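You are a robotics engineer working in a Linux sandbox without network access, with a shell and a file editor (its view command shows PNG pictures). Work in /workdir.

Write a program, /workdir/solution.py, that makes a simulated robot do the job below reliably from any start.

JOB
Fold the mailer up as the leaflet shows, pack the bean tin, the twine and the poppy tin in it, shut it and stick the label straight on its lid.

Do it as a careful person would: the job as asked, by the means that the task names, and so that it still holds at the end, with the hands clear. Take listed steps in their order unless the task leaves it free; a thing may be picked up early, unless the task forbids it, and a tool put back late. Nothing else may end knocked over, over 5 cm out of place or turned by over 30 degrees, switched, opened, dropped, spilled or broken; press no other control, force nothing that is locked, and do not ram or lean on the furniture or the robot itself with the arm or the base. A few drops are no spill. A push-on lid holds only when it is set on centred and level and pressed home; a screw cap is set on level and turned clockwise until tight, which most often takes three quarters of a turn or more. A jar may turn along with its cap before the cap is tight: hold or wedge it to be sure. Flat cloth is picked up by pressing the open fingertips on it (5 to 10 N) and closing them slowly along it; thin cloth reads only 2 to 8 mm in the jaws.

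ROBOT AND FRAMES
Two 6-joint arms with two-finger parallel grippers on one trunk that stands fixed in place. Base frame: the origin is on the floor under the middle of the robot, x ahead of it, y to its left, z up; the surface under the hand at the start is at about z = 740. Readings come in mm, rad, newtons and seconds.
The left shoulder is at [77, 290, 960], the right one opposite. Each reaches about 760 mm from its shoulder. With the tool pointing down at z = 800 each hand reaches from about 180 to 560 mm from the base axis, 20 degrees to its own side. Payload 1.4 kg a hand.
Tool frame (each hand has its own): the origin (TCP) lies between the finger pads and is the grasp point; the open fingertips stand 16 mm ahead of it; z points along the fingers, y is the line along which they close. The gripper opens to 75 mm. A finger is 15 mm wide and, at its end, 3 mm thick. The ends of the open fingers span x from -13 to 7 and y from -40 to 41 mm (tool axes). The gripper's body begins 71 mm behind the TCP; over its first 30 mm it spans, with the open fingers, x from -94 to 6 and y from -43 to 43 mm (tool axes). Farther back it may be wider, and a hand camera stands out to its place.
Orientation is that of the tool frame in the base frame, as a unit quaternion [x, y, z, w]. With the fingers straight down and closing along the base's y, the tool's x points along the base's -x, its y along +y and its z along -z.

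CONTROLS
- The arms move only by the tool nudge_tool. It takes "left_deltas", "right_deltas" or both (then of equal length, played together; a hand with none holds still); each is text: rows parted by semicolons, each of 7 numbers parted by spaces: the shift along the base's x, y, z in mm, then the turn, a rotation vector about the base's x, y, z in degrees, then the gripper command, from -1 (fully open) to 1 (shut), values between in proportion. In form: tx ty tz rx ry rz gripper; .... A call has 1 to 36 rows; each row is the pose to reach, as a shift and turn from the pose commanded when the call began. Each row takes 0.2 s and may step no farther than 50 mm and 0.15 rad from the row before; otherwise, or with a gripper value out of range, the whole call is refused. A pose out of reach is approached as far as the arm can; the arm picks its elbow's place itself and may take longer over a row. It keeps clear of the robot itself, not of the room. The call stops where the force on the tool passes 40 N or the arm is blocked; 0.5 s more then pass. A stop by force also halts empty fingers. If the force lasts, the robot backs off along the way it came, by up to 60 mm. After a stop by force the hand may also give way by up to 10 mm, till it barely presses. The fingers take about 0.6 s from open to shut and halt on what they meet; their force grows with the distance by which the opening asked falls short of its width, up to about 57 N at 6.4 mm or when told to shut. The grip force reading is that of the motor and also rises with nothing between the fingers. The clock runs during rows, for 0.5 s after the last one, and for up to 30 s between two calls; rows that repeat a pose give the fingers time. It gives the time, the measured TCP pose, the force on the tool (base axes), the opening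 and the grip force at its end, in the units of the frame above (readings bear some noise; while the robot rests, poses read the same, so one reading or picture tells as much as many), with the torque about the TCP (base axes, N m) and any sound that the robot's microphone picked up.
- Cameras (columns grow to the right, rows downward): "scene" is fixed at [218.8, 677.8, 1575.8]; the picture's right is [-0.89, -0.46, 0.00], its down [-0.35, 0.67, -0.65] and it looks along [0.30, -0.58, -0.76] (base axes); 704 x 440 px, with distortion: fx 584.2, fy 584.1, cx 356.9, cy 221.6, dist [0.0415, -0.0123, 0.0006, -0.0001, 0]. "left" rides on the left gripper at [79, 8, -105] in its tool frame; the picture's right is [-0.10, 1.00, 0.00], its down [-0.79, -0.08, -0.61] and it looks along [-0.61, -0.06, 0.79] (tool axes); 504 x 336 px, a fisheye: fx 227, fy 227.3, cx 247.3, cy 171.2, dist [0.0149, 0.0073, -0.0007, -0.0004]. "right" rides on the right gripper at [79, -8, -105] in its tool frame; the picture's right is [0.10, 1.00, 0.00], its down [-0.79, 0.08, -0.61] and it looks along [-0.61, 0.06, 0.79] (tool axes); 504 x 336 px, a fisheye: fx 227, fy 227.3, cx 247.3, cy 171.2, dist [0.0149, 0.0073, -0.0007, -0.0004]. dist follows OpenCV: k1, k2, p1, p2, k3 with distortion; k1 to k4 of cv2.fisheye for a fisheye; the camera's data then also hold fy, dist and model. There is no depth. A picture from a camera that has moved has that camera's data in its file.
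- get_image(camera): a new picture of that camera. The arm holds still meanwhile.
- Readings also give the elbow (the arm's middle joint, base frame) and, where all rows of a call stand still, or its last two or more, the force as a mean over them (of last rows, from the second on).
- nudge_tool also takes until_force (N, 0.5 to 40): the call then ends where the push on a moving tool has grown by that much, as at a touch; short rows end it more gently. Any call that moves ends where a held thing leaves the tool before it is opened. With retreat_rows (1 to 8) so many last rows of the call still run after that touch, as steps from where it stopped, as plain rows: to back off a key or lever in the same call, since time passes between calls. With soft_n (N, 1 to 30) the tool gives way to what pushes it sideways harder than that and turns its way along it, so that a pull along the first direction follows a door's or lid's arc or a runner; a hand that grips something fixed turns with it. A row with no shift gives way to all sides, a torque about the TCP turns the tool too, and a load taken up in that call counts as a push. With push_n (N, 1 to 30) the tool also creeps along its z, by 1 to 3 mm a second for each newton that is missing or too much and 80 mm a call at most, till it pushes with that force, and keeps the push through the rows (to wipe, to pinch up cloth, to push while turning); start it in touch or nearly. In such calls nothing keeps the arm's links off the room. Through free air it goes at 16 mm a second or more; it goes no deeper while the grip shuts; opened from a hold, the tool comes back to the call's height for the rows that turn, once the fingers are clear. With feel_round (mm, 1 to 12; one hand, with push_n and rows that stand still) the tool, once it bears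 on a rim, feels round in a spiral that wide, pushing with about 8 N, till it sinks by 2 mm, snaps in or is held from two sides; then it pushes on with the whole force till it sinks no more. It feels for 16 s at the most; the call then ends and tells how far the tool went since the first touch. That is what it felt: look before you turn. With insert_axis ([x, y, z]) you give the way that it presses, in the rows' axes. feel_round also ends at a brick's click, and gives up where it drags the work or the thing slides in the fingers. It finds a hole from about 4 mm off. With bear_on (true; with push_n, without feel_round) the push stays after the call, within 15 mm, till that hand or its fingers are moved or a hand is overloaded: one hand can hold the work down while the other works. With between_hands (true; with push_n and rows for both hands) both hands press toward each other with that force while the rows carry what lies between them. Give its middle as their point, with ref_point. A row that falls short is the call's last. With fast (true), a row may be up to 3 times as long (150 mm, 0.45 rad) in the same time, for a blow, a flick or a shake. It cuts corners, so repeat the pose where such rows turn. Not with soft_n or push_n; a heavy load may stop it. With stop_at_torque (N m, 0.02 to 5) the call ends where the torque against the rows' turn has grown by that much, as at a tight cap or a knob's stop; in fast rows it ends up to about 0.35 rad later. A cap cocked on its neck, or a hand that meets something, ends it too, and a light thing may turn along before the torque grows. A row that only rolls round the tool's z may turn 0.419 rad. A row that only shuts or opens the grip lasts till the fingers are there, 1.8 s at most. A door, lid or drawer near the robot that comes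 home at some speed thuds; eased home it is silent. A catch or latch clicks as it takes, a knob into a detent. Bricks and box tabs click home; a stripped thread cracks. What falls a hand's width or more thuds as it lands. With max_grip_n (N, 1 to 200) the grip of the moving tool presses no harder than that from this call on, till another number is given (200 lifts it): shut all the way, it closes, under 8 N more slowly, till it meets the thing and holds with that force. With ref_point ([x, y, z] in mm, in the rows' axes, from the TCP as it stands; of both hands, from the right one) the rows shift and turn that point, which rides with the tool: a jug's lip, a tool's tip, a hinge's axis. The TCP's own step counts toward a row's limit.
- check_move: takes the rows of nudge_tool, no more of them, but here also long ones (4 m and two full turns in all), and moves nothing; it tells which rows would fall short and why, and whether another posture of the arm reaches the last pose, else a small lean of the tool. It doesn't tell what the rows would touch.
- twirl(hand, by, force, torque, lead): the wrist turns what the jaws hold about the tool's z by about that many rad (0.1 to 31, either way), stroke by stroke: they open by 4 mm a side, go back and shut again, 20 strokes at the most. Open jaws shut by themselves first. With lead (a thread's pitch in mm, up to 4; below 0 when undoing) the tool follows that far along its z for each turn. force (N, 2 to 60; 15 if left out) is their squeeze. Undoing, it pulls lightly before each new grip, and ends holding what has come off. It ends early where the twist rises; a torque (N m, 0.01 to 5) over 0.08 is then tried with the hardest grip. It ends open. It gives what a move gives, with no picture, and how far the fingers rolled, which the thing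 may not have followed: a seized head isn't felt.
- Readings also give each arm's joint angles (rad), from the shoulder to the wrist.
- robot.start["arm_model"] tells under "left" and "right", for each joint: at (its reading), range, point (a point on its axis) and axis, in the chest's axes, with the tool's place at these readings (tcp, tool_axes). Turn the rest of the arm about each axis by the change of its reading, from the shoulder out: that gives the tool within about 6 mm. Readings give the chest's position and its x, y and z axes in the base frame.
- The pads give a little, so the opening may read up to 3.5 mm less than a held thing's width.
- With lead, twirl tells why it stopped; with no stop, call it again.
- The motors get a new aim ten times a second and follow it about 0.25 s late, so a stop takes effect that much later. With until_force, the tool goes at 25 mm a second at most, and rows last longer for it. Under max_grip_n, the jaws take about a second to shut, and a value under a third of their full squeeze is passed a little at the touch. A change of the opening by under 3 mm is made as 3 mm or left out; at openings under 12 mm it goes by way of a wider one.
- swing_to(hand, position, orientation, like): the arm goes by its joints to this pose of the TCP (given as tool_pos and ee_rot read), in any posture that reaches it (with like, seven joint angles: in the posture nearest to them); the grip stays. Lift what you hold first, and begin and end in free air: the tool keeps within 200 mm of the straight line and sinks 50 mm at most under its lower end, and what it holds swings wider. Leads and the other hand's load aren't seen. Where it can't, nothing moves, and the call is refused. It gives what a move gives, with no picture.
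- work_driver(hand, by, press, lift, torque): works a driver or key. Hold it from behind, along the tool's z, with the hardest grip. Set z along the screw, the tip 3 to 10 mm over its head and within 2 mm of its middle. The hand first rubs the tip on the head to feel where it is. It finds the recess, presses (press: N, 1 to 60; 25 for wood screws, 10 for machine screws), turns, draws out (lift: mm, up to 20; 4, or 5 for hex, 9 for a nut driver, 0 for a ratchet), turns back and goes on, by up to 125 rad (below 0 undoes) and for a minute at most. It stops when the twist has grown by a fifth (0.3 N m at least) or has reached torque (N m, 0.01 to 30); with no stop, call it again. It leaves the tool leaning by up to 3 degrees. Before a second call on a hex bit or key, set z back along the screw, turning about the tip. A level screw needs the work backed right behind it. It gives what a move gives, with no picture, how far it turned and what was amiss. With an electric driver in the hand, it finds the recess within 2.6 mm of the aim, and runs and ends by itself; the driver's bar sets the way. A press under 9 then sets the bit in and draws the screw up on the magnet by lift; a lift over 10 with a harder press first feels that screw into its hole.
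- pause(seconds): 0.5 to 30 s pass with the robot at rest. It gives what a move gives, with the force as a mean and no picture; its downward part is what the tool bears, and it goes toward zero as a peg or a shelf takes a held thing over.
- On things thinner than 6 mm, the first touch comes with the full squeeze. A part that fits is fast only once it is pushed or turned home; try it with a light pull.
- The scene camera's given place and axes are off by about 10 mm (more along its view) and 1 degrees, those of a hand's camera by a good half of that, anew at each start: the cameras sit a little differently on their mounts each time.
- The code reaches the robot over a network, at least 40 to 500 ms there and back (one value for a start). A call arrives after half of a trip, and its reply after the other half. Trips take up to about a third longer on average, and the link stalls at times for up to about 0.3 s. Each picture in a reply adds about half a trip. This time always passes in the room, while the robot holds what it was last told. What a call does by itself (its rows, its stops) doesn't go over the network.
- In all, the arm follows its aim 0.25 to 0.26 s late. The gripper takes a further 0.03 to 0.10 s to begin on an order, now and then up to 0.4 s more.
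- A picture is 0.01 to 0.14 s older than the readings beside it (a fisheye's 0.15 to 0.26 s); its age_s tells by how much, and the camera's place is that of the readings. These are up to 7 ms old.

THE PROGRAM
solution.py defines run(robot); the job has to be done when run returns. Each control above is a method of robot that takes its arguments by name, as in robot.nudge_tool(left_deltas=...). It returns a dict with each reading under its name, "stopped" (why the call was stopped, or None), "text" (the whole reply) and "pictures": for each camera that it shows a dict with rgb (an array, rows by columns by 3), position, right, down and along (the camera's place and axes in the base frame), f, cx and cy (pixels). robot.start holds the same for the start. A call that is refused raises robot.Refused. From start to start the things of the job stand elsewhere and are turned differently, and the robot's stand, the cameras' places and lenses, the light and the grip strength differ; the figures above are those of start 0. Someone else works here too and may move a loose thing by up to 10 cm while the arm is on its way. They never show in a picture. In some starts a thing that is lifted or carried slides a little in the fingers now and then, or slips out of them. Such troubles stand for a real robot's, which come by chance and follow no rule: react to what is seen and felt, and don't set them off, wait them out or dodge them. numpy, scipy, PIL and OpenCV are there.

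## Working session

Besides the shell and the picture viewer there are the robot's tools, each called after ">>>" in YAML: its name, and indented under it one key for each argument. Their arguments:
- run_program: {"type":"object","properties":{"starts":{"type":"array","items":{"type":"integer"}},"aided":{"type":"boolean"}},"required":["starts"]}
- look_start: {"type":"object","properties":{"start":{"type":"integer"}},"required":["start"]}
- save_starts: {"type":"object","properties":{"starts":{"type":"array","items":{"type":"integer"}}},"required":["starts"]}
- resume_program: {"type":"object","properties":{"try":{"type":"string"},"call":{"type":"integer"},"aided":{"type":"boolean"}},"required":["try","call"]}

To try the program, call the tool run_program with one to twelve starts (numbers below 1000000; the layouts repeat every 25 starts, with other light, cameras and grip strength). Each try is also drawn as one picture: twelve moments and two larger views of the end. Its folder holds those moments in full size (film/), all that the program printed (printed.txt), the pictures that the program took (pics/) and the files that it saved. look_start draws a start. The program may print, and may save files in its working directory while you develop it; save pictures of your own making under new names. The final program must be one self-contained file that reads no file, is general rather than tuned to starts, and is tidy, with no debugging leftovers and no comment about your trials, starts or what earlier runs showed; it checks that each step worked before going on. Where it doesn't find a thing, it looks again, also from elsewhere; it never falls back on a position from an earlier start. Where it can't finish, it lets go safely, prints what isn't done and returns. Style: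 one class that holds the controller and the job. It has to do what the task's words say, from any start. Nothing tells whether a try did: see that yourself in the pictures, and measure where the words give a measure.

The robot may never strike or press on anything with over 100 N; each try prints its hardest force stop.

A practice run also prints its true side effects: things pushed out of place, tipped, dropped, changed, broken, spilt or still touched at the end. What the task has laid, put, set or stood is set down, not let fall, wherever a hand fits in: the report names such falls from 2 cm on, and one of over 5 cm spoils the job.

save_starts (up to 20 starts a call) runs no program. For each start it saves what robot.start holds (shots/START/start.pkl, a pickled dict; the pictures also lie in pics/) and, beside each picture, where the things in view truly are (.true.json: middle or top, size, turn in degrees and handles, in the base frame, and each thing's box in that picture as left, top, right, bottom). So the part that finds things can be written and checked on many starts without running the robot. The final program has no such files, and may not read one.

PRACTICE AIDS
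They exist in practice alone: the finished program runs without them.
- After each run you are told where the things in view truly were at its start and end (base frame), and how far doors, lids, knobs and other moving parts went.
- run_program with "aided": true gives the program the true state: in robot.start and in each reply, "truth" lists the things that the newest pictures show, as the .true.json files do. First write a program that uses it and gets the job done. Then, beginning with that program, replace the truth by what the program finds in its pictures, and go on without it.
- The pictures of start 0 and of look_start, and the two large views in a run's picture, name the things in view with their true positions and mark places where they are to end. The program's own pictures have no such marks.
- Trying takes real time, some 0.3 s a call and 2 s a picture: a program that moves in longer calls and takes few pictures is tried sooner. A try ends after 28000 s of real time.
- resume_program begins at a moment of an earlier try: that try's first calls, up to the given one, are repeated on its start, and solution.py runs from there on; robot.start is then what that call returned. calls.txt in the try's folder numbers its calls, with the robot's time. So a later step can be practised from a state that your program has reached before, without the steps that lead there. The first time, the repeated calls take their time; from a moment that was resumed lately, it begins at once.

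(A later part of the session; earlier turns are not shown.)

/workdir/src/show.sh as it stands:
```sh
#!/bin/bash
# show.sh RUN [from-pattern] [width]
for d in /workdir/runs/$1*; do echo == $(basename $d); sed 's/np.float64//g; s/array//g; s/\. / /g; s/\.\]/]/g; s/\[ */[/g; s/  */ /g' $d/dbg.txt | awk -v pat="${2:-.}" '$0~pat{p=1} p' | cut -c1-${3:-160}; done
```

>>> run_program:
  starts: [31,35,57,59,60,1001,1008,29]
  aided: true

```text
start 31: the program ran to its end; ended at 1002 s after 474 calls; force stops 0; side effects: none; picture: runs/099_start31/film.png
truly, at the start (base frame, mm): mailer middle [394.0, -23.0, 741.0], turned -72.0 degrees; bean tin middle [582.0, -199.0, 748.0], turned 139.0 degrees; mailer inside top [398.0, -21.0, 743.0], turned -72.0 degrees; twine middle [496.0, -333.0, 749.0], turned -149.0 degrees; poppy tin middle [727.0, -262.0, 748.0], turned -112.0 degrees; label middle [597.0, 300.0, 815.0], turned -78.0 degrees; mailer right front ear middle [341.0, -170.0, 741.0], turned to -0.0 degrees (shut 90.0, open 0.0); mailer right wall top middle [450.0, -189.0, 741.0], turned to 0.0 degrees (shut 90.0, open 0.0); mailer right inner wall middle [462.0, -226.0, 741.0], turned to 0.0 degrees (shut 90.0, open 0.0); mailer right outer wall middle [437.0, -151.0, 741.0], turned to -0.0 degrees (shut 90.0, open 0.0); mailer front wall middle [301.0, -54.0, 741.0], turned to 0.0 degrees (shut 90.0, open 0.0); mailer left inner wall middle [326.0, 180.0, 741.0], turned to 0.0 degrees (shut 90.0, open 0.0); new foam ring middle [365.0, 700.0, 754.0], turned 0.0 degrees; mailer right back ear middle [525.0, -108.0, 741.0], turned to 0.0 degrees (shut 90.0, open 0.0); scrap tray middle [525.0, 590.0, 752.0], turned -90.0 degrees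; mailer left wall top middle [339.0, 143.0, 741.0], turned to 0.0 degrees (shut 90.0, open 0.0)
truly, at the end (base frame, mm): mailer middle [394.0, -23.0, 741.0], turned -72.0 degrees; bean tin middle [582.0, -199.0, 748.0], turned 139.0 degrees; mailer inside top [398.0, -21.0, 743.0], turned -72.0 degrees; twine middle [496.0, -333.0, 749.0], turned -149.0 degrees; poppy tin middle [727.0, -262.0, 748.0], turned -112.0 degrees; label middle [597.0, 300.0, 815.0], turned -78.0 degrees
truly, parts that move: mailer right front ear turns from 90 (shut) to 0 (open) degrees: -0 at the start, -0 to -0 on the way, -0 at the end; mailer right wall top turns from 90 (shut) to 0 (open) degrees: 0 at the start, 0 to 0 on the way, 0 at the end; mailer right inner wall turns from 90 (shut) to 0 (open) degrees: 0 at the start, 0 to 0 on the way, 0 at the end; mailer right outer wall turns from 90 (shut) to 0 (open) degrees: -0 at the start, -0 to -0 on the way, -0 at the end; mailer front wall turns from 90 (shut) to 0 (open) degrees: 0 at the start, 0 to 0 on the way, 0 at the end; mailer left inner wall turns from 90 (shut) to 0 (open) degrees: 0 at the start, 0 to 0 on the way, 0 at the end; mailer right back ear turns from 90 (shut) to 0 (open) degrees: 0 at the start, 0 to 0 on the way, 0 at the end; mailer left wall top turns from 90 (shut) to 0 (open) degrees: 0 at the start, 0 to 0 on the way, 0 at the end
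Setback in making room: the arms cannot be calibrated.
Setback in making room: the arms cannot be calibrated.
Not done: making room, breaking the creases, the front wall, the back wall, the ears, the right wall, the left wall, packing, the wings, shutting the lid, laying the label, pressing the label on.

start 35: the program ran to its end; ended at 1387 s after 675 calls; force stops 0; side effects: none; picture: runs/099_start35/film.png
truly, at the start (base frame, mm): mailer middle [423.0, 41.0, 741.0], turned -91.0 degrees; bean tin middle [364.0, -299.0, 748.0], turned -119.0 degrees; mailer inside top [427.0, 41.0, 743.0], turned -91.0 degrees; twine middle [490.0, -283.0, 749.0], turned 148.0 degrees; poppy tin middle [539.0, -181.0, 748.0], turned -108.0 degrees; label middle [574.0, 404.0, 815.0], turned -80.0 degrees; mailer left front ear middle [327.0, 165.0, 741.0], turned to -0.0 degrees (shut 90.0, open 0.0); mailer front wall middle [325.0, 42.0, 741.0], turned to 0.0 degrees (shut 90.0, open 0.0); mailer left outer wall middle [424.0, 176.0, 741.0], turned to 0.0 degrees (shut 90.0, open 0.0); mailer left wall top middle [425.0, 216.0, 741.0], turned to 0.0 degrees (shut 90.0, open 0.0); mailer left inner wall middle [425.0, 255.0, 741.0], turned to 0.0 degrees (shut 90.0, open 0.0); mailer right front ear middle [325.0, -81.0, 741.0], turned to -0.0 degrees (shut 90.0, open 0.0); mailer left back ear middle [521.0, 163.0, 741.0], turned to 0.0 degrees (shut 90.0, open 0.0); mailer back wall middle [521.0, 40.0, 741.0], turned to -0.0 degrees (shut 90.0, open 0.0); mailer right outer wall middle [421.0, -94.0, 741.0], turned to 0.0 degrees (shut 90.0, open 0.0); mailer right wall top middle [421.0, -134.0, 741.0], turned to 0.0 degrees (shut 90.0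, open 0.0)
truly, at the end (base frame, mm): label middle [369.0, -20.0, 814.0], turned -90.0 degrees; mailer right wall top middle [366.0, -118.0, 815.0], turned to 80.7 degrees (shut 90.0, open 0.0); mailer right outer wall middle [366.0, -122.0, 778.0], turned to 89.7 degrees (shut 90.0, open 0.0); mailer right inner wall middle [366.0, -115.0, 780.0], turned to 98.7 degrees (shut 90.0, open 0.0); mailer lid middle [366.0, -23.0, 812.0], turned to 91.2 degrees (shut 90.0, open 0.0); mailer front wall middle [304.0, -23.0, 778.0], turned to 89.4 degrees (shut 90.0, open 0.0); mailer left wall top middle [366.0, 72.0, 815.0], turned to 80.4 degrees (shut 90.0, open 0.0); mailer left inner wall middle [366.0, 68.0, 780.0], turned to 99.0 degrees (shut 90.0, open 0.0); mailer left outer wall middle [366.0, 75.0, 778.0], turned to 89.7 degrees (shut 90.0, open 0.0); new foam ring middle [415.0, 700.0, 754.0], turned 0.0 degrees; label feeder middle [605.0, 409.0, 777.0], turned -76.0 degrees; scrap tray middle [575.0, 590.0, 752.0], turned -90.0 degrees
truly, parts that move: mailer left front ear turns from 90 (shut) to 0 (open) degrees: -0 at the start, -0 to 155.3 on the way, 89.6 at the end; mailer front wall turns from 90 (shut) to 0 (open) degrees: 0 at the start, -2.5 to 130 on the way, 89.4 at the end; mailer left outer wall turns from 90 (shut) to 0 (open) degrees: 0 at the start, -0.9 to 90.4 on the way, 89.7 at the end; mailer left wall top turns from 90 (shut) to 0 (open) degrees: 0 at the start, -5.2 to 98.4 on the way, 80.4 at the end; mailer left inner wall turns from 90 (shut) to 0 (open) degrees: 0 at the start, 0 to 107.3 on the way, 99 at the end; mailer right front ear turns from 90 (shut) to 0 (open) degrees: -0 at the start, -0 to 155.7 on the way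, 89.6 at the end; mailer left back ear turns from 90 (shut) to 0 (open) degrees: 0 at the start, -29.5 to 165.5 on the way, 89.6 at the end; mailer back wall turns from 90 (shut) to 0 (open) degrees: -0 at the start, -0.2 to 149.4 on the way, 91 at the end

start 57: the program ran to its end; ended at 1038 s after 479 calls; force stops 0; side effects: none; picture: runs/099_start57/film.png
truly, at the start (base frame, mm): mailer middle [421.0, -37.0, 741.0], turned -89.0 degrees; bean tin middle [421.0, -383.0, 748.0], turned -120.0 degrees; mailer inside top [425.0, -37.0, 743.0], turned -89.0 degrees; twine middle [679.0, -358.0, 749.0], turned -129.0 degrees; poppy tin middle [572.0, -266.0, 748.0], turned -148.0 degrees; label middle [507.0, 372.0, 815.0], turned -76.0 degrees; mailer right front ear middle [327.0, -162.0, 741.0], turned to -0.0 degrees (shut 90.0, open 0.0); mailer right inner wall middle [426.0, -251.0, 741.0], turned to 0.0 degrees (shut 90.0, open 0.0); mailer right wall top middle [425.0, -212.0, 741.0], turned to 0.0 degrees (shut 90.0, open 0.0); mailer right outer wall middle [424.0, -172.0, 741.0], turned to 0.0 degrees (shut 90.0, open 0.0); mailer front wall middle [323.0, -40.0, 741.0], turned to 0.0 degrees (shut 90.0, open 0.0); label feeder middle [543.0, 381.0, 777.0], turned -76.0 degrees; mailer right back ear middle [521.0, -157.0, 741.0], turned to 0.0 degrees (shut 90.0, open 0.0); new foam ring middle [415.0, 650.0, 754.0], turned 0.0 degrees; mailer left inner wall middle [416.0, 177.0, 741.0], turned to 0.0 degrees (shut 90.0, open 0.0); scrap tray middle [575.0, 540.0, 752.0], turned -90.0 degrees
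truly, at the end (base frame, mm): mailer middle [380.0, -14.0, 741.0], turned -95.0 degrees; bean tin middle [421.0, -383.0, 748.0], turned -120.0 degrees; mailer inside top [384.0, -14.0, 743.0], turned -95.0 degrees; twine middle [557.0, -380.0, 749.0], turned -129.0 degrees; poppy tin middle [572.0, -266.0, 748.0], turned -148.0 degrees; label middle [507.0, 372.0, 815.0], turned -76.0 degrees; mailer tuck flap middle [465.0, -21.0, 966.0], turned to 0.0 degrees (shut 90.0, open 0.0); mailer left lid wing middle [465.0, 94.0, 874.0], turned to 0.2 degrees (shut 90.0, open 0.0); mailer right inner wall middle [367.0, -188.0, 826.0], turned to 23.4 degrees (shut 90.0, open 0.0); mailer lid middle [456.0, -20.0, 874.0], turned to 1.1 degrees (shut 90.0, open 0.0); mailer left front ear middle [343.0, 84.0, 783.0], turned to 89.5 degrees (shut 90.0, open 0.0); mailer right lid wing middle [447.0, -134.0, 874.0], turned to 0.5 degrees (shut 90.0, open 0.0); mailer front wall middle [309.0, -8.0, 776.0], turned to 73.2 degrees (shut 90.0, open 0.0); mailer left back ear middle [426.0, 78.0, 780.0], turned to 88.1 degrees (shut 90.0, open 0.0); mailer right wall top middle [368.0, -170.0, 791.0], turned to 1.2 degrees (shut 90.0, open 0.0); mailer back wall middle [446.0, -19.0, 778.0], turned to 83.3 degrees (shut 90.0, open 0.0)
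truly, parts that move: mailer right front ear turns from 90 (shut) to 0 (open) degrees: -0 at the start, -0 to 155.7 on the way, 89.4 at the end; mailer right inner wall turns from 90 (shut) to 0 (open) degrees: 0 at the start, 0 to 52 on the way, 23.4 at the end; mailer right wall top turns from 90 (shut) to 0 (open) degrees: 0 at the start, -1.3 to 10 on the way, 1.2 at the end; mailer right outer wall turns from 90 (shut) to 0 (open) degrees: 0 at the start, 0 to 87.3 on the way, 40.7 at the end; mailer front wall turns from 90 (shut) to 0 (open) degrees: 0 at the start, 0 to 129.9 on the way, 73.2 at the end; mailer right back ear turns from 90 (shut) to 0 (open) degrees: 0 at the start, -27.5 to 163.6 on the way, 91.2 at the end; mailer left inner wall turns from 90 (shut) to 0 (open) degrees: 0 at the start, 0 to 52.3 on the way, 13.1 at the end; mailer left wall top turns from 90 (shut) to 0 (open) degrees: 0 at the start, -5.3 to 0.4 on the way, -1.3 at the end
Setback in the right wall: the back wall leans out.
Setback in the right wall: the back wall leans out.
Not done: the right wall, the left wall, packing, the wings, shutting the lid, laying the label, pressing the label on.

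start 59: the program ran to its end; ended at 1687 s after 694 calls; force stops 0; side effects: none; picture: runs/099_start59/film.png
truly, at the start (base frame, mm): mailer middle [331.0, -93.0, 741.0], turned -76.0 degrees; bean tin middle [367.0, -428.0, 748.0], turned -147.0 degrees; mailer inside top [335.0, -92.0, 743.0], turned -76.0 degrees; twine middle [591.0, -384.0, 749.0], turned 123.0 degrees; poppy tin middle [536.0, -279.0, 748.0], turned -65.0 degrees; label middle [303.0, 336.0, 815.0], turned -123.0 degrees; mailer left outer wall middle [299.0, 38.0, 741.0], turned to 0.0 degrees (shut 90.0, open 0.0); mailer left wall top middle [289.0, 77.0, 741.0], turned to 0.0 degrees (shut 90.0, open 0.0); mailer left front ear middle [208.0, 3.0, 741.0], turned to -0.0 degrees (shut 90.0, open 0.0); mailer left inner wall middle [280.0, 115.0, 741.0], turned to 0.0 degrees (shut 90.0, open 0.0); mailer left back ear middle [396.0, 49.0, 741.0], turned to 0.0 degrees (shut 90.0, open 0.0); mailer front wall middle [237.0, -117.0, 741.0], turned to 0.0 degrees (shut 90.0, open 0.0); mailer back wall middle [427.0, -69.0, 741.0], turned to -0.0 degrees (shut 90.0, open 0.0); mailer right front ear middle [267.0, -235.0, 741.0], turned to -0.0 degrees (shut 90.0, open 0.0); mailer right outer wall middle [364.0, -224.0, 741.0], turned to -0.0 degrees (shut 90.0, open 0.0); mailer right wall top middle [374.0, -263.0, 741.0], turned to 0.0 degrees (shut 90.0, open 0.0)
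truly, at the end (base frame, mm): label middle [489.0, -39.0, 814.0], turned -116.0 degrees; mailer right wall top middle [449.0, -126.0, 815.0], turned to 86.2 degrees (shut 90.0, open 0.0); mailer right outer wall middle [448.0, -129.0, 778.0], turned to 89.6 degrees (shut 90.0, open 0.0); mailer right lid wing middle [454.0, -119.0, 785.0], turned to 89.2 degrees (shut 90.0, open 0.0); mailer right inner wall middle [451.0, -122.0, 779.0], turned to 93.2 degrees (shut 90.0, open 0.0); label feeder middle [335.0, 315.0, 777.0], turned -123.0 degrees; mailer lid middle [491.0, -40.0, 812.0], turned to 91.2 degrees (shut 90.0, open 0.0); mailer front wall middle [435.0, -13.0, 778.0], turned to 89.3 degrees (shut 90.0, open 0.0); new foam ring middle [315.0, 600.0, 754.0], turned 0.0 degrees; mailer back wall middle [546.0, -66.0, 778.0], turned to 91.0 degrees (shut 90.0, open 0.0); scrap tray middle [475.0, 490.0, 752.0], turned -90.0 degrees; mailer left wall top middle [532.0, 46.0, 815.0], turned to 81.8 degrees (shut 90.0, open 0.0); mailer left inner wall middle [531.0, 42.0, 780.0], turned to 97.6 degrees (shut 90.0, open 0.0); mailer left outer wall middle [534.0, 49.0, 778.0], turned to 89.7 degrees (shut 90.0, open 0.0); clogged foam ring middle [575.0, 610.0, 754.0], turned 0.0 degrees; cat fountain bowl middle [445.0, 750.0, 789.0], turned -90.0 degrees
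truly, parts that move: mailer left outer wall turns from 90 (shut) to 0 (open) degrees: 0 at the start, -1 to 90.4 on the way, 89.7 at the end; mailer left wall top turns from 90 (shut) to 0 (open) degrees: 0 at the start, -5.4 to 98.2 on the way, 81.8 at the end; mailer left front ear turns from 90 (shut) to 0 (open) degrees: -0 at the start, -0 to 156.7 on the way, 89.6 at the end; mailer left inner wall turns from 90 (shut) to 0 (open) degrees: 0 at the start, 0 to 107.8 on the way, 97.6 at the end; mailer left back ear turns from 90 (shut) to 0 (open) degrees: 0 at the start, -26 to 172 on the way, 89.6 at the end; mailer front wall turns from 90 (shut) to 0 (open) degrees: 0 at the start, 0 to 125.2 on the way, 89.3 at the end; mailer back wall turns from 90 (shut) to 0 (open) degrees: -0 at the start, -0 to 153.6 on the way, 91 at the end; mailer right front ear turns from 90 (shut) to 0 (open) degrees: -0 at the start, -0 to 157.7 on the way, 89.5 at the end

start 60: the program ran to its end; ended at 1005 s after 447 calls; force stops 0; side effects: none; picture: runs/099_start60/film.png
truly, at the start (base frame, mm): mailer middle [423.0, 41.0, 741.0], turned -91.0 degrees; bean tin middle [364.0, -299.0, 748.0], turned -119.0 degrees; mailer inside top [427.0, 41.0, 743.0], turned -91.0 degrees; twine middle [490.0, -283.0, 749.0], turned 148.0 degrees; poppy tin middle [539.0, -181.0, 748.0], turned -108.0 degrees; label middle [574.0, 404.0, 815.0], turned -80.0 degrees; mailer front wall middle [325.0, 42.0, 741.0], turned to 0.0 degrees (shut 90.0, open 0.0); mailer left front ear middle [327.0, 165.0, 741.0], turned to -0.0 degrees (shut 90.0, open 0.0); mailer right inner wall middle [420.0, -173.0, 741.0], turned to 0.0 degrees (shut 90.0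, open 0.0); mailer right wall top middle [421.0, -134.0, 741.0], turned to 0.0 degrees (shut 90.0, open 0.0); mailer right front ear middle [325.0, -81.0, 741.0], turned to -0.0 degrees (shut 90.0, open 0.0); mailer right outer wall middle [421.0, -94.0, 741.0], turned to 0.0 degrees (shut 90.0, open 0.0); mailer left outer wall middle [424.0, 176.0, 741.0], turned to 0.0 degrees (shut 90.0, open 0.0); mailer left wall top middle [425.0, 216.0, 741.0], turned to 0.0 degrees (shut 90.0, open 0.0); mailer left inner wall middle [425.0, 255.0, 741.0], turned to 0.0 degrees (shut 90.0, open 0.0); mailer right back ear middle [518.0, -83.0, 741.0], turned to 0.0 degrees (shut 90.0, open 0.0)
truly, at the end (base frame, mm): mailer middle [369.0, -3.0, 741.0], turned -96.0 degrees; bean tin middle [540.0, -358.0, 748.0], turned 178.0 degrees; mailer inside top [373.0, -4.0, 743.0], turned -96.0 degrees; twine middle [490.0, -283.0, 749.0], turned 148.0 degrees; poppy tin middle [453.0, -356.0, 748.0], turned 178.0 degrees; label middle [574.0, 404.0, 815.0], turned -80.0 degrees; mailer tuck flap middle [464.0, -13.0, 965.0], turned to -0.6 degrees (shut 90.0, open 0.0); mailer right inner wall middle [352.0, -179.0, 824.0], turned to 24.3 degrees (shut 90.0, open 0.0); mailer left lid wing middle [462.0, 102.0, 873.0], turned to -0.0 degrees (shut 90.0, open 0.0); mailer left front ear middle [332.0, 96.0, 784.0], turned to 89.7 degrees (shut 90.0, open 0.0); mailer lid middle [451.0, -12.0, 873.0], turned to 0.8 degrees (shut 90.0, open 0.0); mailer right lid wing middle [439.0, -125.0, 873.0], turned to 0.1 degrees (shut 90.0, open 0.0); mailer front wall middle [297.0, 4.0, 776.0], turned to 71.4 degrees (shut 90.0, open 0.0); mailer left back ear middle [418.0, 89.0,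 781.0], turned to 86.4 degrees (shut 90.0, open 0.0); mailer back wall middle [436.0, -10.0, 778.0], turned to 80.9 degrees (shut 90.0, open 0.0); mailer right front ear middle [314.0, -93.0, 784.0], turned to 89.9 degrees (shut 90.0, open 0.0)
truly, parts that move: mailer front wall turns from 90 (shut) to 0 (open) degrees: 0 at the start, -0.4 to 126.7 on the way, 71.4 at the end; mailer left front ear turns from 90 (shut) to 0 (open) degrees: -0 at the start, -0 to 156.2 on the way, 89.7 at the end; mailer right inner wall turns from 90 (shut) to 0 (open) degrees: 0 at the start, 0 to 52 on the way, 24.3 at the end; mailer right wall top turns from 90 (shut) to 0 (open) degrees: 0 at the start, -1 to 10.7 on the way, 1.2 at the end; mailer right front ear turns from 90 (shut) to 0 (open) degrees: -0 at the start, -0 to 156.7 on the way, 89.9 at the end; mailer right outer wall turns from 90 (shut) to 0 (open) degrees: 0 at the start, 0 to 84.6 on the way, 39.5 at the end; mailer left outer wall turns from 90 (shut) to 0 (open) degrees: 0 at the start, -0.9 to 0.4 on the way, 0.1 at the end; mailer left wall top turns from 90 (shut) to 0 (open) degrees: 0 at the start, -5.3 to 0.3 on the way, -1.2 at the end
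Setback in the right wall: the back wall leans out.
Setback in the right wall: the back wall leans out.
Not done: the right wall, the left wall, packing, the wings, shutting the lid, laying the label, pressing the label on.

start 1001: the program ran to its end; ended at 1382 s after 677 calls; force stops 0; side effects: none; picture: runs/099_start1001/film.png
truly, at the start (base frame, mm): mailer middle [372.0, -52.0, 741.0], turned -90.0 degrees; bean tin middle [578.0, -306.0, 748.0], turned -135.0 degrees; mailer inside top [376.0, -52.0, 743.0], turned -90.0 degrees; twine middle [727.0, -370.0, 749.0], turned 165.0 degrees; poppy tin middle [491.0, -406.0, 748.0], turned 135.0 degrees; label middle [456.0, 309.0, 815.0], turned -59.0 degrees; mailer left front ear middle [276.0, 71.0, 741.0], turned to -0.0 degrees (shut 90.0, open 0.0); mailer front wall middle [275.0, -52.0, 741.0], turned to 0.0 degrees (shut 90.0, open 0.0); mailer left outer wall middle [373.0, 83.0, 741.0], turned to 0.0 degrees (shut 90.0, open 0.0); mailer left wall top middle [373.0, 123.0, 741.0], turned to 0.0 degrees (shut 90.0, open 0.0); mailer left inner wall middle [373.0, 162.0, 741.0], turned to 0.0 degrees (shut 90.0, open 0.0); mailer right inner wall middle [372.0, -266.0, 741.0], turned to 0.0 degrees (shut 90.0, open 0.0); mailer left back ear middle [469.0, 70.0, 741.0], turned to 0.0 degrees (shut 90.0, open 0.0); mailer right wall top middle [372.0, -227.0, 741.0], turned to 0.0 degrees (shut 90.0, open 0.0); mailer right front ear middle [275.0, -175.0, 741.0], turned to -0.0 degrees (shut 90.0, open 0.0); mailer right outer wall middle [372.0, -187.0, 741.0], turned to 0.0 degrees (shut 90.0, open 0.0)
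truly, at the end (base frame, mm): label middle [378.0, -35.0, 814.0], turned -92.0 degrees; mailer right wall top middle [372.0, -127.0, 815.0], turned to 80.7 degrees (shut 90.0, open 0.0); mailer right outer wall middle [372.0, -130.0, 778.0], turned to 89.7 degrees (shut 90.0, open 0.0); mailer right inner wall middle [372.0, -123.0, 780.0], turned to 98.7 degrees (shut 90.0, open 0.0); mailer lid middle [376.0, -32.0, 812.0], turned to 91.2 degrees (shut 90.0, open 0.0); mailer front wall middle [314.0, -29.0, 778.0], turned to 89.3 degrees (shut 90.0, open 0.0); new foam ring middle [365.0, 600.0, 754.0], turned 0.0 degrees; label feeder middle [488.0, 328.0, 777.0], turned -59.0 degrees; mailer left wall top middle [381.0, 63.0, 815.0], turned to 80.4 degrees (shut 90.0, open 0.0); scrap tray middle [525.0, 490.0, 752.0], turned -90.0 degrees; mailer left inner wall middle [380.0, 60.0, 780.0], turned to 98.9 degrees (shut 90.0, open 0.0); mailer left outer wall middle [381.0, 67.0, 778.0], turned to 89.7 degrees (shut 90.0, open 0.0)
truly, parts that move: mailer left front ear turns from 90 (shut) to 0 (open) degrees: -0 at the start, -0 to 157.4 on the way, 89.6 at the end; mailer front wall turns from 90 (shut) to 0 (open) degrees: 0 at the start, 0 to 127.8 on the way, 89.3 at the end; mailer left outer wall turns from 90 (shut) to 0 (open) degrees: 0 at the start, -1 to 90.4 on the way, 89.7 at the end; mailer left wall top turns from 90 (shut) to 0 (open) degrees: 0 at the start, -5.4 to 98.4 on the way, 80.4 at the end; mailer left inner wall turns from 90 (shut) to 0 (open) degrees: 0 at the start, 0 to 108.6 on the way, 98.9 at the end; mailer right inner wall turns from 90 (shut) to 0 (open) degrees: 0 at the start, 0 to 114.4 on the way, 98.7 at the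 end; mailer left back ear turns from 90 (shut) to 0 (open) degrees: 0 at the start, -22.4 to 171.5 on the way, 89.6 at the end; mailer right wall top turns from 90 (shut) to 0 (open) degrees: 0 at the start, -0.7 to 98.3 on the way, 80.7 at the end

start 1008: the program ran to its end; ended at 1510 s after 691 calls; force stops 0; side effects: none; picture: runs/099_start1008/film.png
truly, at the start (base frame, mm): mailer middle [355.0, 63.0, 741.0], turned -86.0 degrees; bean tin middle [266.0, -197.0, 748.0], turned 103.0 degrees; mailer inside top [359.0, 63.0, 743.0], turned -86.0 degrees; twine middle [453.0, -296.0, 749.0], turned 150.0 degrees; poppy tin middle [532.0, -178.0, 748.0], turned -14.0 degrees; label middle [370.0, 376.0, 815.0], turned -55.0 degrees; mailer right inner wall middle [370.0, -151.0, 741.0], turned to 0.0 degrees (shut 90.0, open 0.0); mailer front wall middle [257.0, 56.0, 741.0], turned to 0.0 degrees (shut 90.0, open 0.0); mailer right wall top middle [367.0, -112.0, 741.0], turned to 0.0 degrees (shut 90.0, open 0.0); mailer left outer wall middle [345.0, 197.0, 741.0], turned to 0.0 degrees (shut 90.0, open 0.0); mailer left front ear middle [249.0, 178.0, 741.0], turned to -0.0 degrees (shut 90.0, open 0.0); mailer right outer wall middle [364.0, -72.0, 741.0], turned to -0.0 degrees (shut 90.0, open 0.0); mailer back wall middle [453.0, 70.0, 741.0], turned to -0.0 degrees (shut 90.0, open 0.0); mailer left wall top middle [342.0, 237.0, 741.0], turned to 0.0 degrees (shut 90.0, open 0.0); mailer right front ear middle [267.0, -67.0, 741.0], turned to -0.0 degrees (shut 90.0, open 0.0); mailer left back ear middle [442.0, 192.0, 741.0], turned to 0.0 degrees (shut 90.0, open 0.0)
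truly, at the end (base frame, mm): label middle [369.0, -27.0, 814.0], turned -91.0 degrees; mailer right wall top middle [366.0, -124.0, 815.0], turned to 87.0 degrees (shut 90.0, open 0.0); mailer right outer wall middle [366.0, -127.0, 778.0], turned to 89.6 degrees (shut 90.0, open 0.0); mailer right lid wing middle [367.0, -116.0, 785.0], turned to 89.2 degrees (shut 90.0, open 0.0); mailer right inner wall middle [366.0, -120.0, 779.0], turned to 92.4 degrees (shut 90.0, open 0.0); label feeder middle [401.0, 398.0, 777.0], turned -55.0 degrees; mailer lid middle [367.0, -29.0, 812.0], turned to 91.2 degrees (shut 90.0, open 0.0); mailer front wall middle [305.0, -28.0, 778.0], turned to 89.3 degrees (shut 90.0, open 0.0); mailer left wall top middle [367.0, 67.0, 815.0], turned to 80.2 degrees (shut 90.0, open 0.0); scrap tray middle [475.0, 590.0, 752.0], turned -90.0 degrees; new foam ring middle [315.0, 700.0, 754.0], turned 0.0 degrees; mailer left inner wall middle [367.0, 63.0, 780.0], turned to 99.2 degrees (shut 90.0, open 0.0); mailer left outer wall middle [367.0, 70.0, 778.0], turned to 89.7 degrees (shut 90.0, open 0.0)
truly, parts that move: mailer right inner wall turns from 90 (shut) to 0 (open) degrees: 0 at the start, 0 to 108.3 on the way, 92.4 at the end; mailer front wall turns from 90 (shut) to 0 (open) degrees: 0 at the start, 0 to 127.9 on the way, 89.3 at the end; mailer right wall top turns from 90 (shut) to 0 (open) degrees: 0 at the start, -0.6 to 87 on the way, 87 at the end; mailer left outer wall turns from 90 (shut) to 0 (open) degrees: 0 at the start, -0.9 to 90.3 on the way, 89.7 at the end; mailer left front ear turns from 90 (shut) to 0 (open) degrees: -0 at the start, -0 to 156.3 on the way, 89.6 at the end; mailer right outer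 wall turns from 90 (shut) to 0 (open) degrees: -0 at the start, -0 to 89.8 on the way, 89.6 at the end; mailer back wall turns from 90 (shut) to 0 (open) degrees: -0 at the start, -0 to 152.8 on the way, 91 at the end; mailer left wall top turns from 90 (shut) to 0 (open) degrees: 0 at the start, -5.2 to 98.3 on the way, 80.2 at the end

start 29: the program ran to its end; ended at 1448 s after 708 calls; force stops 0; side effects: none; picture: runs/099_start29/film.png
truly, at the start (base frame, mm): mailer middle [422.0, 27.0, 741.0], turned -65.0 degrees; bean tin middle [358.0, -352.0, 748.0], turned -23.0 degrees; mailer inside top [426.0, 28.0, 743.0], turned -65.0 degrees; twine middle [626.0, -138.0, 749.0], turned -171.0 degrees; poppy tin middle [384.0, -229.0, 748.0], turned -84.0 degrees; label middle [385.0, 418.0, 815.0], turned -122.0 degrees; mailer right front ear middle [386.0, -125.0, 741.0], turned to -0.0 degrees (shut 90.0, open 0.0); label feeder middle [417.0, 398.0, 777.0], turned -122.0 degrees; mailer front wall middle [333.0, -14.0, 741.0], turned to 0.0 degrees (shut 90.0, open 0.0); mailer right outer wall middle [479.0, -96.0, 741.0], turned to -0.0 degrees (shut 90.0, open 0.0); mailer right wall top middle [496.0, -132.0, 741.0], turned to 0.0 degrees (shut 90.0, open 0.0); mailer right inner wall middle [512.0, -168.0, 741.0], turned to 0.0 degrees (shut 90.0, open 0.0); mailer left inner wall middle [332.0, 221.0, 741.0], turned to 0.0 degrees (shut 90.0, open 0.0); mailer left front ear middle [283.0, 97.0, 741.0], turned to -0.0 degrees (shut 90.0, open 0.0); mailer right back ear middle [561.0, -44.0, 741.0], turned to 0.0 degrees (shut 90.0, open 0.0); new foam ring middle [365.0, 700.0, 754.0], turned 0.0 degrees
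truly, at the end (base frame, mm): label middle [476.0, -34.0, 814.0], turned -118.0 degrees; mailer right wall top middle [432.0, -117.0, 815.0], turned to 80.6 degrees (shut 90.0, open 0.0); mailer right outer wall middle [430.0, -119.0, 778.0], turned to 89.7 degrees (shut 90.0, open 0.0); mailer right inner wall middle [434.0, -113.0, 780.0], turned to 98.7 degrees (shut 90.0, open 0.0); label feeder middle [416.0, 397.0, 777.0], turned -122.0 degrees; mailer lid middle [480.0, -34.0, 812.0], turned to 91.2 degrees (shut 90.0, open 0.0); mailer front wall middle [426.0, -3.0, 778.0], turned to 89.3 degrees (shut 90.0, open 0.0); mailer back wall middle [532.0, -64.0, 778.0], turned to 91.0 degrees (shut 90.0, open 0.0); mailer left wall top middle [527.0, 49.0, 815.0], turned to 81.4 degrees (shut 90.0, open 0.0); mailer left inner wall middle [525.0, 45.0, 780.0], turned to 98.0 degrees (shut 90.0, open 0.0); new foam ring middle [365.0, 700.0, 754.0], turned 0.0 degrees; mailer left outer wall middle [529.0, 51.0, 778.0], turned to 89.7 degrees (shut 90.0, open 0.0); scrap tray middle [525.0, 590.0, 752.0], turned -90.0 degrees
truly, parts that move: mailer right front ear turns from 90 (shut) to 0 (open) degrees: -0 at the start, -0 to 156.1 on the way, 89.6 at the end; mailer front wall turns from 90 (shut) to 0 (open) degrees: 0 at the start, 0 to 127.5 on the way, 89.3 at the end; mailer right outer wall turns from 90 (shut) to 0 (open) degrees: -0 at the start, -0 to 90.3 on the way, 89.7 at the end; mailer right wall top turns from 90 (shut) to 0 (open) degrees: 0 at the start, -1.4 to 98.2 on the way, 80.6 at the end; mailer right inner wall turns from 90 (shut) to 0 (open) degrees: 0 at the start, 0 to 112.6 on the way, 98.7 at the end; mailer left inner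 wall turns from 90 (shut) to 0 (open) degrees: 0 at the start, 0 to 109.2 on the way, 98 at the end; mailer left front ear turns from 90 (shut) to 0 (open) degrees: -0 at the start, -0 to 154.7 on the way, 89.6 at the end; mailer right back ear turns from 90 (shut) to 0 (open) degrees: 0 at the start, -38.4 to 158.2 on the way, 89.6 at the end
```

```bash
cd /workdir; cat runs/099_start31/dbg.txt | cut -c1-200 | head -30; for s in 57 60; do echo == $s; src/show.sh runs/099_start$s "MARK raise_back_wall" 190 | grep -v spot | head -90; done
```

```text
6 park l [ 20. 471. 245.] err [ 0. -2.  1.] op 75 x=394 y=-23 yaw=18
  learn failed 35 left
  learn failed 37 left
  learn failed 39 left
  learn failed 41 left
  learn failed 43 left
  learn failed 45 left
  learn failed 47 left
  learn failed 49 left
  learn failed 51 left
  learn failed 53 left
  learn failed 55 left
  learn failed 57 left
  learn failed 59 left
  learn failed 61 left
  learn failed 63 left
  learn failed 65 left
  learn failed 67 left
  learn failed 69 left
  learn failed 71 left
  learn failed 73 left
  learn failed 111 left
  learn failed 113 left
  learn failed 115 left
  learn failed 117 left
  learn failed 119 left
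  learn failed 121 left
  learn failed 123 left
  learn failed 125 left
  learn failed 127 left
== 57
== 099_start57*
== 60
== 099_start60*sed: can't read /workdir/runs/runs/099_start57*/dbg.txt: No such file or directory
sed: can't read /workdir/runs/runs/099_start60*/dbg.txt: No such file or directory
```

```bash
cd /workdir/src; sed -n 175,430p p6_fold.py
```

```text
    def fold_back_wall(self, attempt):
        """Card springs back by half, so the wall is pressed nearly flat on the base."""
        hand, behind = 'right', self.behind_back_wall
        start = self.reach_behind_lid(hand)
        self.move(hand, *(one for angle, off, lean in BACK_SWEEP if angle > start for one in (behind(angle, 215, off, lean), wait(2))))
        self.move(hand, *(one for values in BACK_PRESS for one in (behind(*values), wait(3))))
        self.move(hand, behind(*BACK_PRESS[-1][:4], BACK_PRESS[-1][4] + 2 * attempt), wait(5 + 5 * attempt))
        self.move(hand, *(behind(*values) for values in BACK_RELEASE), step((120, 170, 260), (15, 45, 0), pace=25))
        self.expect({'back': 86, 'base': 0, 'left back_ear': -20, 'right back_ear': -20})
        self.look(hand, HIGH_VIEW, {'back': (0, 100), 'lid': (-10, 30)})

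    def fold_front_wall(self, attempt):
        """Hook the wall with one finger and fold it well past upright."""
        hand, y, lean = 'right', 15, (np.interp(self.angle('x'), [345, 360], [4, 12]), 28, -82)

        def hooked(angle, share=1.):
            gap = np.interp(angle, [30, 75], [FULL_GAP, 42])
            at = (on_panel('front', [-134.3, y, 0], front=angle) + [4, 0, -17] if angle < 80
                  else on_panel('front', [-119, y, -1.5], front=angle))
            push = (panel('front', front=angle)[0][:, 2] * np.interp(angle, [100, 140], [2.2, 3.2 + attempt])
                    + [np.interp(angle, [40, 80], [1.5, 0]), 0, 0])
            return step(at, (np.interp(angle, [75, 115], [lean[0], 22]), *lean[1:]), gap=gap, finger=-gap / 2, push=share * push)

        start = self.angle('front') if self.angle('front') > 40 else 0
        self.fly(hand, (-90, 150, 200), (10, 20, -70), FULL_GAP)
        if start:
            self.fly(hand, (-135, y, 110), lean, finger=-37.5)
            self.move(hand, step((-135, y, 45), finger=-37.5))
        else:
            self.fly(hand, (-145, y, 70), lean, finger=-37.5)
            self.move(hand, step((-145, y, 15), finger=-37.5), step((-145, y, 5), finger=-37.5, pace=4), wait(2),
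                      step((-128, y, 5), finger=-37.5, push=(2.5, 0, 0), rows=4), wait(2))
        self.move(hand, *(one for angle in (30, 45, 60, 75, 95, 115, 130) if angle > start - 15
                          for one in (hooked(angle), wait(3))), wait(10))
        self.move(hand, *(hooked(angle, 0) for angle in (115, 100, 85)), step((-112, y, 55), lean, gap=60, finger=-30),
                  step((-115, y, 110), finger=-30, pace=20))
        self.fly(hand, (-90, 150, 200), (10, 20, -70))
        self.expect({'front': 66})
        self.look(hand, HIGH_VIEW, {'front': (0, 100)})

    def raise_front_wall(self):
        """The other hand holds the base in line with the push; anywhere else the mailer would turn about it."""
        self.hold_down('left', (32, 20), (-18, 24, -90), 14, 0, 85)
        self.expect({'base': 0})
        self.look('right', HIGH_VIEW, {'back': (0, 40)})
        self.until('the front wall does not stand', lambda: self.angle('front') > 54, self.fold_front_wall)
        self.rise('left', 150)

    def raise_back_wall(self):
        """The other hand holds the end of the side strip, where the lid passes clear of it."""
        self.fly('left', (-30, 215, 150), (10, 15, 0), 52)
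        self.hold_down('left', (-6, 198), (8, 12, 0), 18, 52, 100)
        self.expect({'left inner': 0})
        self.look('right', HIGH_VIEW, {'back': (0, 40)})
        self.until('the back wall does not stand', lambda: self.angle('back') > 81, self.fold_back_wall)
        self.rise('left', 100)
        self.expect({'left inner': 13})
        self.fly('left', *HIGH_VIEW)

    def hold_front_wall(self, hand, y=None):
        """Hold the mailer by its front wall, and that wall upright, at a place where the other arm reaches all round."""
        x, y = 388, self.work_y if y is None else y

        def carry(_):
            self.carry(hand, x, y, 0, 3)
            self.bear_down(hand, 12)
            self.look(OTHER[hand])

        if self.holder == hand:
            return
        self.release_front_wall()
        self.holder, top = hand, on_panel('front', [-128, 55, 0], front=self.angle('front'))[0]
        self.fly(hand, (-70, 190, 170), (0, 15, -80), 50)
        self.fly(hand, (top, 55, 115), (1.5, 20, -90))
        self.move(hand, step((top, 55, 52), pace=12), step((-WALL_X - 1, 55, 48), pace=5, gap=0), wait(4), max_grip_n=40)
        self.anchor(hand)
        self.bear_down(hand, 12)
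        self.expect({'front': 90})
        self.look(OTHER[hand], HIGH_VIEW, {'front': (50, 100)})
        self.until('the mailer cannot be slid into place', lambda: self.near(x, y, (12, 20, 4)), carry)

    def release_front_wall(self, unsure=None):
        hand, self.holder = self.holder, None
        if hand:
            self.move(hand, step(push=NO_PUSH, rows=2), step(gap=55, rows=4), max_grip_n=200)
            self.rise(hand, 125)
            self.look(hand, HIGH_VIEW, {'front': (50, 100), **(unsure or {})})

    # ------------------------------------------------------------ ears

    def fold_ear(self, hand, wall, force):
        """Sweep an ear round, low down, till it nearly lies on its wall."""
        ear, sign, stand = wall + '_ear', 1 if wall == 'back' else -1, self.angle(wall)
        first = self.angle(f'{hand} {ear}') if self.angle(f'{hand} {ear}') > 10 else min(-8, self.angle(f'{hand} {ear}'))
        path = [(first, *EAR_SWEEP[wall][0][1:]), *(one for one in EAR_SWEEP[wall] if one[0] > first)]

        def against(angle, off, lean, push=force):
            give = np.interp(angle, [90, 150], [0, 10]) if wall == 'back' and push else 0
            turn, shift = panel(ear, **{wall: max(stand - give, min(stand, 62)), ear: angle})
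            radius = WALL_X + np.interp(angle, [30, 120], [16, 26])
            return step(turn @ [sign * radius, 132, -off] + shift, lean, push=turn[:, 2] * push)

        start = against(min(first, 0), path[0][1] + (20 if wall == 'back' else 12), None)['at']
        self.fly(hand, (-30, 220, 170), (10, 20, 0), 0)
        self.fly(hand, start + [0, 70, 50], path[0][2])
        self.move(hand, step(start + [0, 45, 5], pace=15), step(start), wait(2))
        self.move(hand, *(one for values in path for one in (against(*values), wait(3))), wait(8))
        jammed = np.linalg.norm((self.pose(hand)[0] - self.arms[hand].goal[0])[:2]) > 14
        out = against(75, 16, None)['at']
        self.move(hand, *(against(*values, 0) for values in EAR_SWEEP[wall][-2:2:-1]), step(out),
                  step(out - 80 * leaning(EAR_SWEEP[wall][3][2])[:, 2], pace=20),
                  step((-30, 200, 170), (10, 20, EAR_SWEEP[wall][3][2][2]), pace=30))
        self.expect({f'{hand} {ear}': 88})
        self.look(hand, HIGH_VIEW, {f'{hand} {ear}': (-30, 110), wall: (55, 100)})
        if jammed:
            self.expect({f'{hand} {ear}': min(50, self.angle(f'{hand} {ear}'))})

    def fold_ears(self):
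        def act(attempt):
            if attempt:
                self.release_front_wall()
            self.hold_front_wall(OTHER[hand])
            self.fold_ear(hand, wall, 1.8 + 1.2 * attempt)

        for hand in ('left', 'right'):
            for wall in ('front', 'back'):
                self.until(f'the {hand} {wall} ear is not in', lambda: self.angle(f'{hand} {wall}_ear') > 55, act)

    def square_back_wall(self, hand):
        """Nudge the back wall upright; a side wall only rolls over ears that stand square."""
        def nudge(attempt):
            behind = self.behind_back_wall
            self.reach_behind_lid(hand)
            self.move(hand, *(behind(angle, 215, off, lean, 1 + attempt / 2) for angle, off, lean in BACK_SWEEP[2:5]), wait(3))
            self.move(hand, behind(80, 215, 16, (10, 62, 10), 0), behind(65, 215, 20, (15, 65, 15), 0),
                      behind(65, 239, 20, (15, 50, 10), 0, y=150))
            self.look(hand, HIGH_VIEW, {'back': (60, 100), 'lid': (-10, 30)})

        self.until('the back wall leans out', lambda: self.angle('back') > 84, nudge)

    # ------------------------------------------------------------ side walls

    def raise_strip(self, hand, hook):
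        """Hook the strip by its end and swing it up, which sets the side wall's bottom crease."""
        def swung(angle, lean=None, push=0.):
            return step(on_panel('outer', [ROLL_X, STRIP_END - hook, 0], outer=angle), lean, pace=10 if push else 20,
                        push=panel('outer', outer=angle)[0][:, 2] * push - [0, bool(push) and angle < 30, 0])

        self.fly(hand, (-30, 220, 170), (10, 20, 0), 0)
        self.fly(hand, (ROLL_X, 262, 60), (5, 35, 0))
        self.move(hand, step((ROLL_X, 260, 15)), step((ROLL_X, 258, 3), pace=4),
                  step((ROLL_X, 256 - hook, 3), push=(0, -2, 0), rows=4))
        self.move(hand, *(swung(angle, (5 + angle / 9, 35 - angle / 9, 0), 0.8) for angle in (8, 20, 35, 50, 65, 80, 95, 110)), wait(3))
        self.move(hand, *(swung(angle) for angle in (90, 70, 50)), step((ROLL_X, 230, 90), (10, 55, 0), pace=20))
        self.expect({hand + ' outer': 44, hand + ' inner': 19})

    def roll_strip(self, hand):
        """Iron the strip over the ears with the pad of the upper finger, top crease first."""
        def ironing(outer, top, inner, radius, lean, gap, push, drag=0.5, off=2):
            turn, shift = panel('inner', outer=outer, top=top, inner=inner)
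            return step(turn @ [ROLL_X, INNER_Y + radius, -off] + shift, (np.interp(lean, [25, 55], [20, 12]), lean, 0),
                        gap=gap, finger=-gap / 2, push=push * (turn[:, 2] + drag * turn[:, 1]))

        self.fly(hand, (ROLL_X, 230, 90), (10, 55, 0))
        self.move(hand, ironing(43, 1, 25, 15, 55, 10, 0, off=25))
        self.move(hand, *(one for values in ROLL_PATH for one in (ironing(*values), wait(3))))

    def seat_strip(self, hand):
        """Squeeze the rolled wall and rock it; True once the tabs have clicked into the base.

        Tilting the hand out lifts the inner side, so that its tabs pass over the base; tilting it in drives them down.
        """
        self.clicks = 0
        for _ in range(6):
            self.move(hand, step((ROLL_X, 95.5, 32), (20, 3, 0), push=(0, 0, -2), rows=3), step(gap=0, rows=3), max_grip_n=14)
            width = self.opening(hand)
            if width > 12:
                self.move(hand, step((ROLL_X, 96, 34), (20, 13, 0), push=NO_PUSH, rows=6), wait(2), max_grip_n=35)
            for lean in (4, -2, -6, -10):
                if width < 20 and self.clicks < 2 and (lean > 0 or self.opening(hand) < 14):
                    self.move(hand, step((ROLL_X, 95.5, 31), (20, lean, 0), push=(0, 0, -8), rows=4), wait(2), max_grip_n=30)
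            self.move(hand, step(push=NO_PUSH, rows=2), step(gap=30, rows=3), max_grip_n=200)
            if self.clicks:
                break
        self.move(hand, step((ROLL_X - 10, 95.5, 120), (20, 3, 0), pace=20))
        return self.clicks > 0

    def press_ridge(self, hand):
        """Draw a bent strip upright by its ridge and press that down on the ears, which sets the top crease."""
        def on_ridge(outer, top, inward, down, off=1.5):
            return step(on_panel('top', [ROLL_X, INNER_Y, 0], outer=outer, top=top) + [0, 1, off], RIDGE_LEAN,
                        push=(0, -inward, -down), rows=2)

        start = self.angle(hand + ' outer')
        self.fly(hand, on_ridge(start, 38, 0, 0, 70)['at'], RIDGE_LEAN, 0)
        self.move(hand, on_ridge(start, 38, 0, 0, 14), on_ridge(start, 38, 1.5, 2), wait(2))
        self.move(hand, *(one for outer in (60, 70, 80, 90) if outer > start for one in (on_ridge(outer, 42, 3, 3), wait(2))))
        self.move(hand, on_ridge(90, 60, 4, 10), on_ridge(90, 88, 4, 20), wait(8))
        self.move(hand, on_ridge(90, 70, 2, 3), *(on_ridge(outer, 52, 0, 1) for outer in (78, 66, 55)), on_ridge(55, 52, 0, 0, 70))

    def straddle_strip(self, hand):
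        """Push a bent strip upright with one finger and close the other on its inner side."""
        def astride(outer, radius, lean, gap, push, off=1.5):
            turn, shift = panel('outer', outer=outer)
            return step(turn @ [ROLL_X, WALL_Y + radius, -off] + shift, (15, lean, 0), gap=gap, finger=gap / 2, push=push * turn[:, 2])

        self.fly(hand, (ROLL_X, 175, 75), (15, 55, 0), FULL_GAP, FULL_GAP / 2)
        self.move(hand, astride(50, 58, 55, FULL_GAP, 0, 22))
        self.move(hand, *(one for values in STRADDLE_PATH for one in (astride(*values), wait(3))))

    def roll_wall(self, hand):
        def bend():
            return self.angle(hand + ' top') + self.angle(hand + ' inner')

        def look():
            self.look(hand, HIGH_VIEW, {hand + ' outer': (0, 92), hand + ' inner': (0, 110), 'back': (60, 100)})

        def lift(attempt):
            self.raise_strip(hand, 16 + 4 * attempt)
            look()

        def act(_):
            self.until(f'the {hand} strip does not rise', lambda: self.angle(hand + ' outer') > 30, lift, 4)
            self.square_back_wall(hand)
            self.fly(hand, (-30, 220, 170), (10, 20, 0), 0)
            if bend() < 60:
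                self.roll_strip(hand)
            elif self.angle(hand + ' outer') > 75:
                self.fly(hand, (ROLL_X - 10, 95.5, 120), (20, 3, 0), 34)
            else:
                self.press_ridge(hand)
                self.straddle_strip(hand)
            if self.seat_strip(hand):
                self.locked = {**self.locked, **{f'{hand} {crease}': angle for crease, angle in ROLLED.items()}}
                self.locked.update(front=90, back=89.5)
                self.expect(self.locked)
            else:
                self.expect({hand + ' outer': 51, hand + ' top': 40, hand + ' inner': 70})
                look()
                if self.angle(hand + ' outer') > 75:
                    self.expect({f'{hand} {crease}': angle for crease, angle in ROLLED.items()})

        self.until(f'the {hand} wall is not rolled', lambda: hand + ' outer' in self.locked, act, 4)
        self.fly(hand, *HIGH_VIEW)

    def roll_right_wall(self):
        self.hold_front_wall('left')
        self.roll_wall('right')

    def roll_left_wall(self):
        self.hold_front_wall('right', min(self.work_y, self.feeder_side - 360))
        self.roll_wall('left')
        self.carry('right', 390, -35, 0, 3)
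        self.release_front_wall()
```

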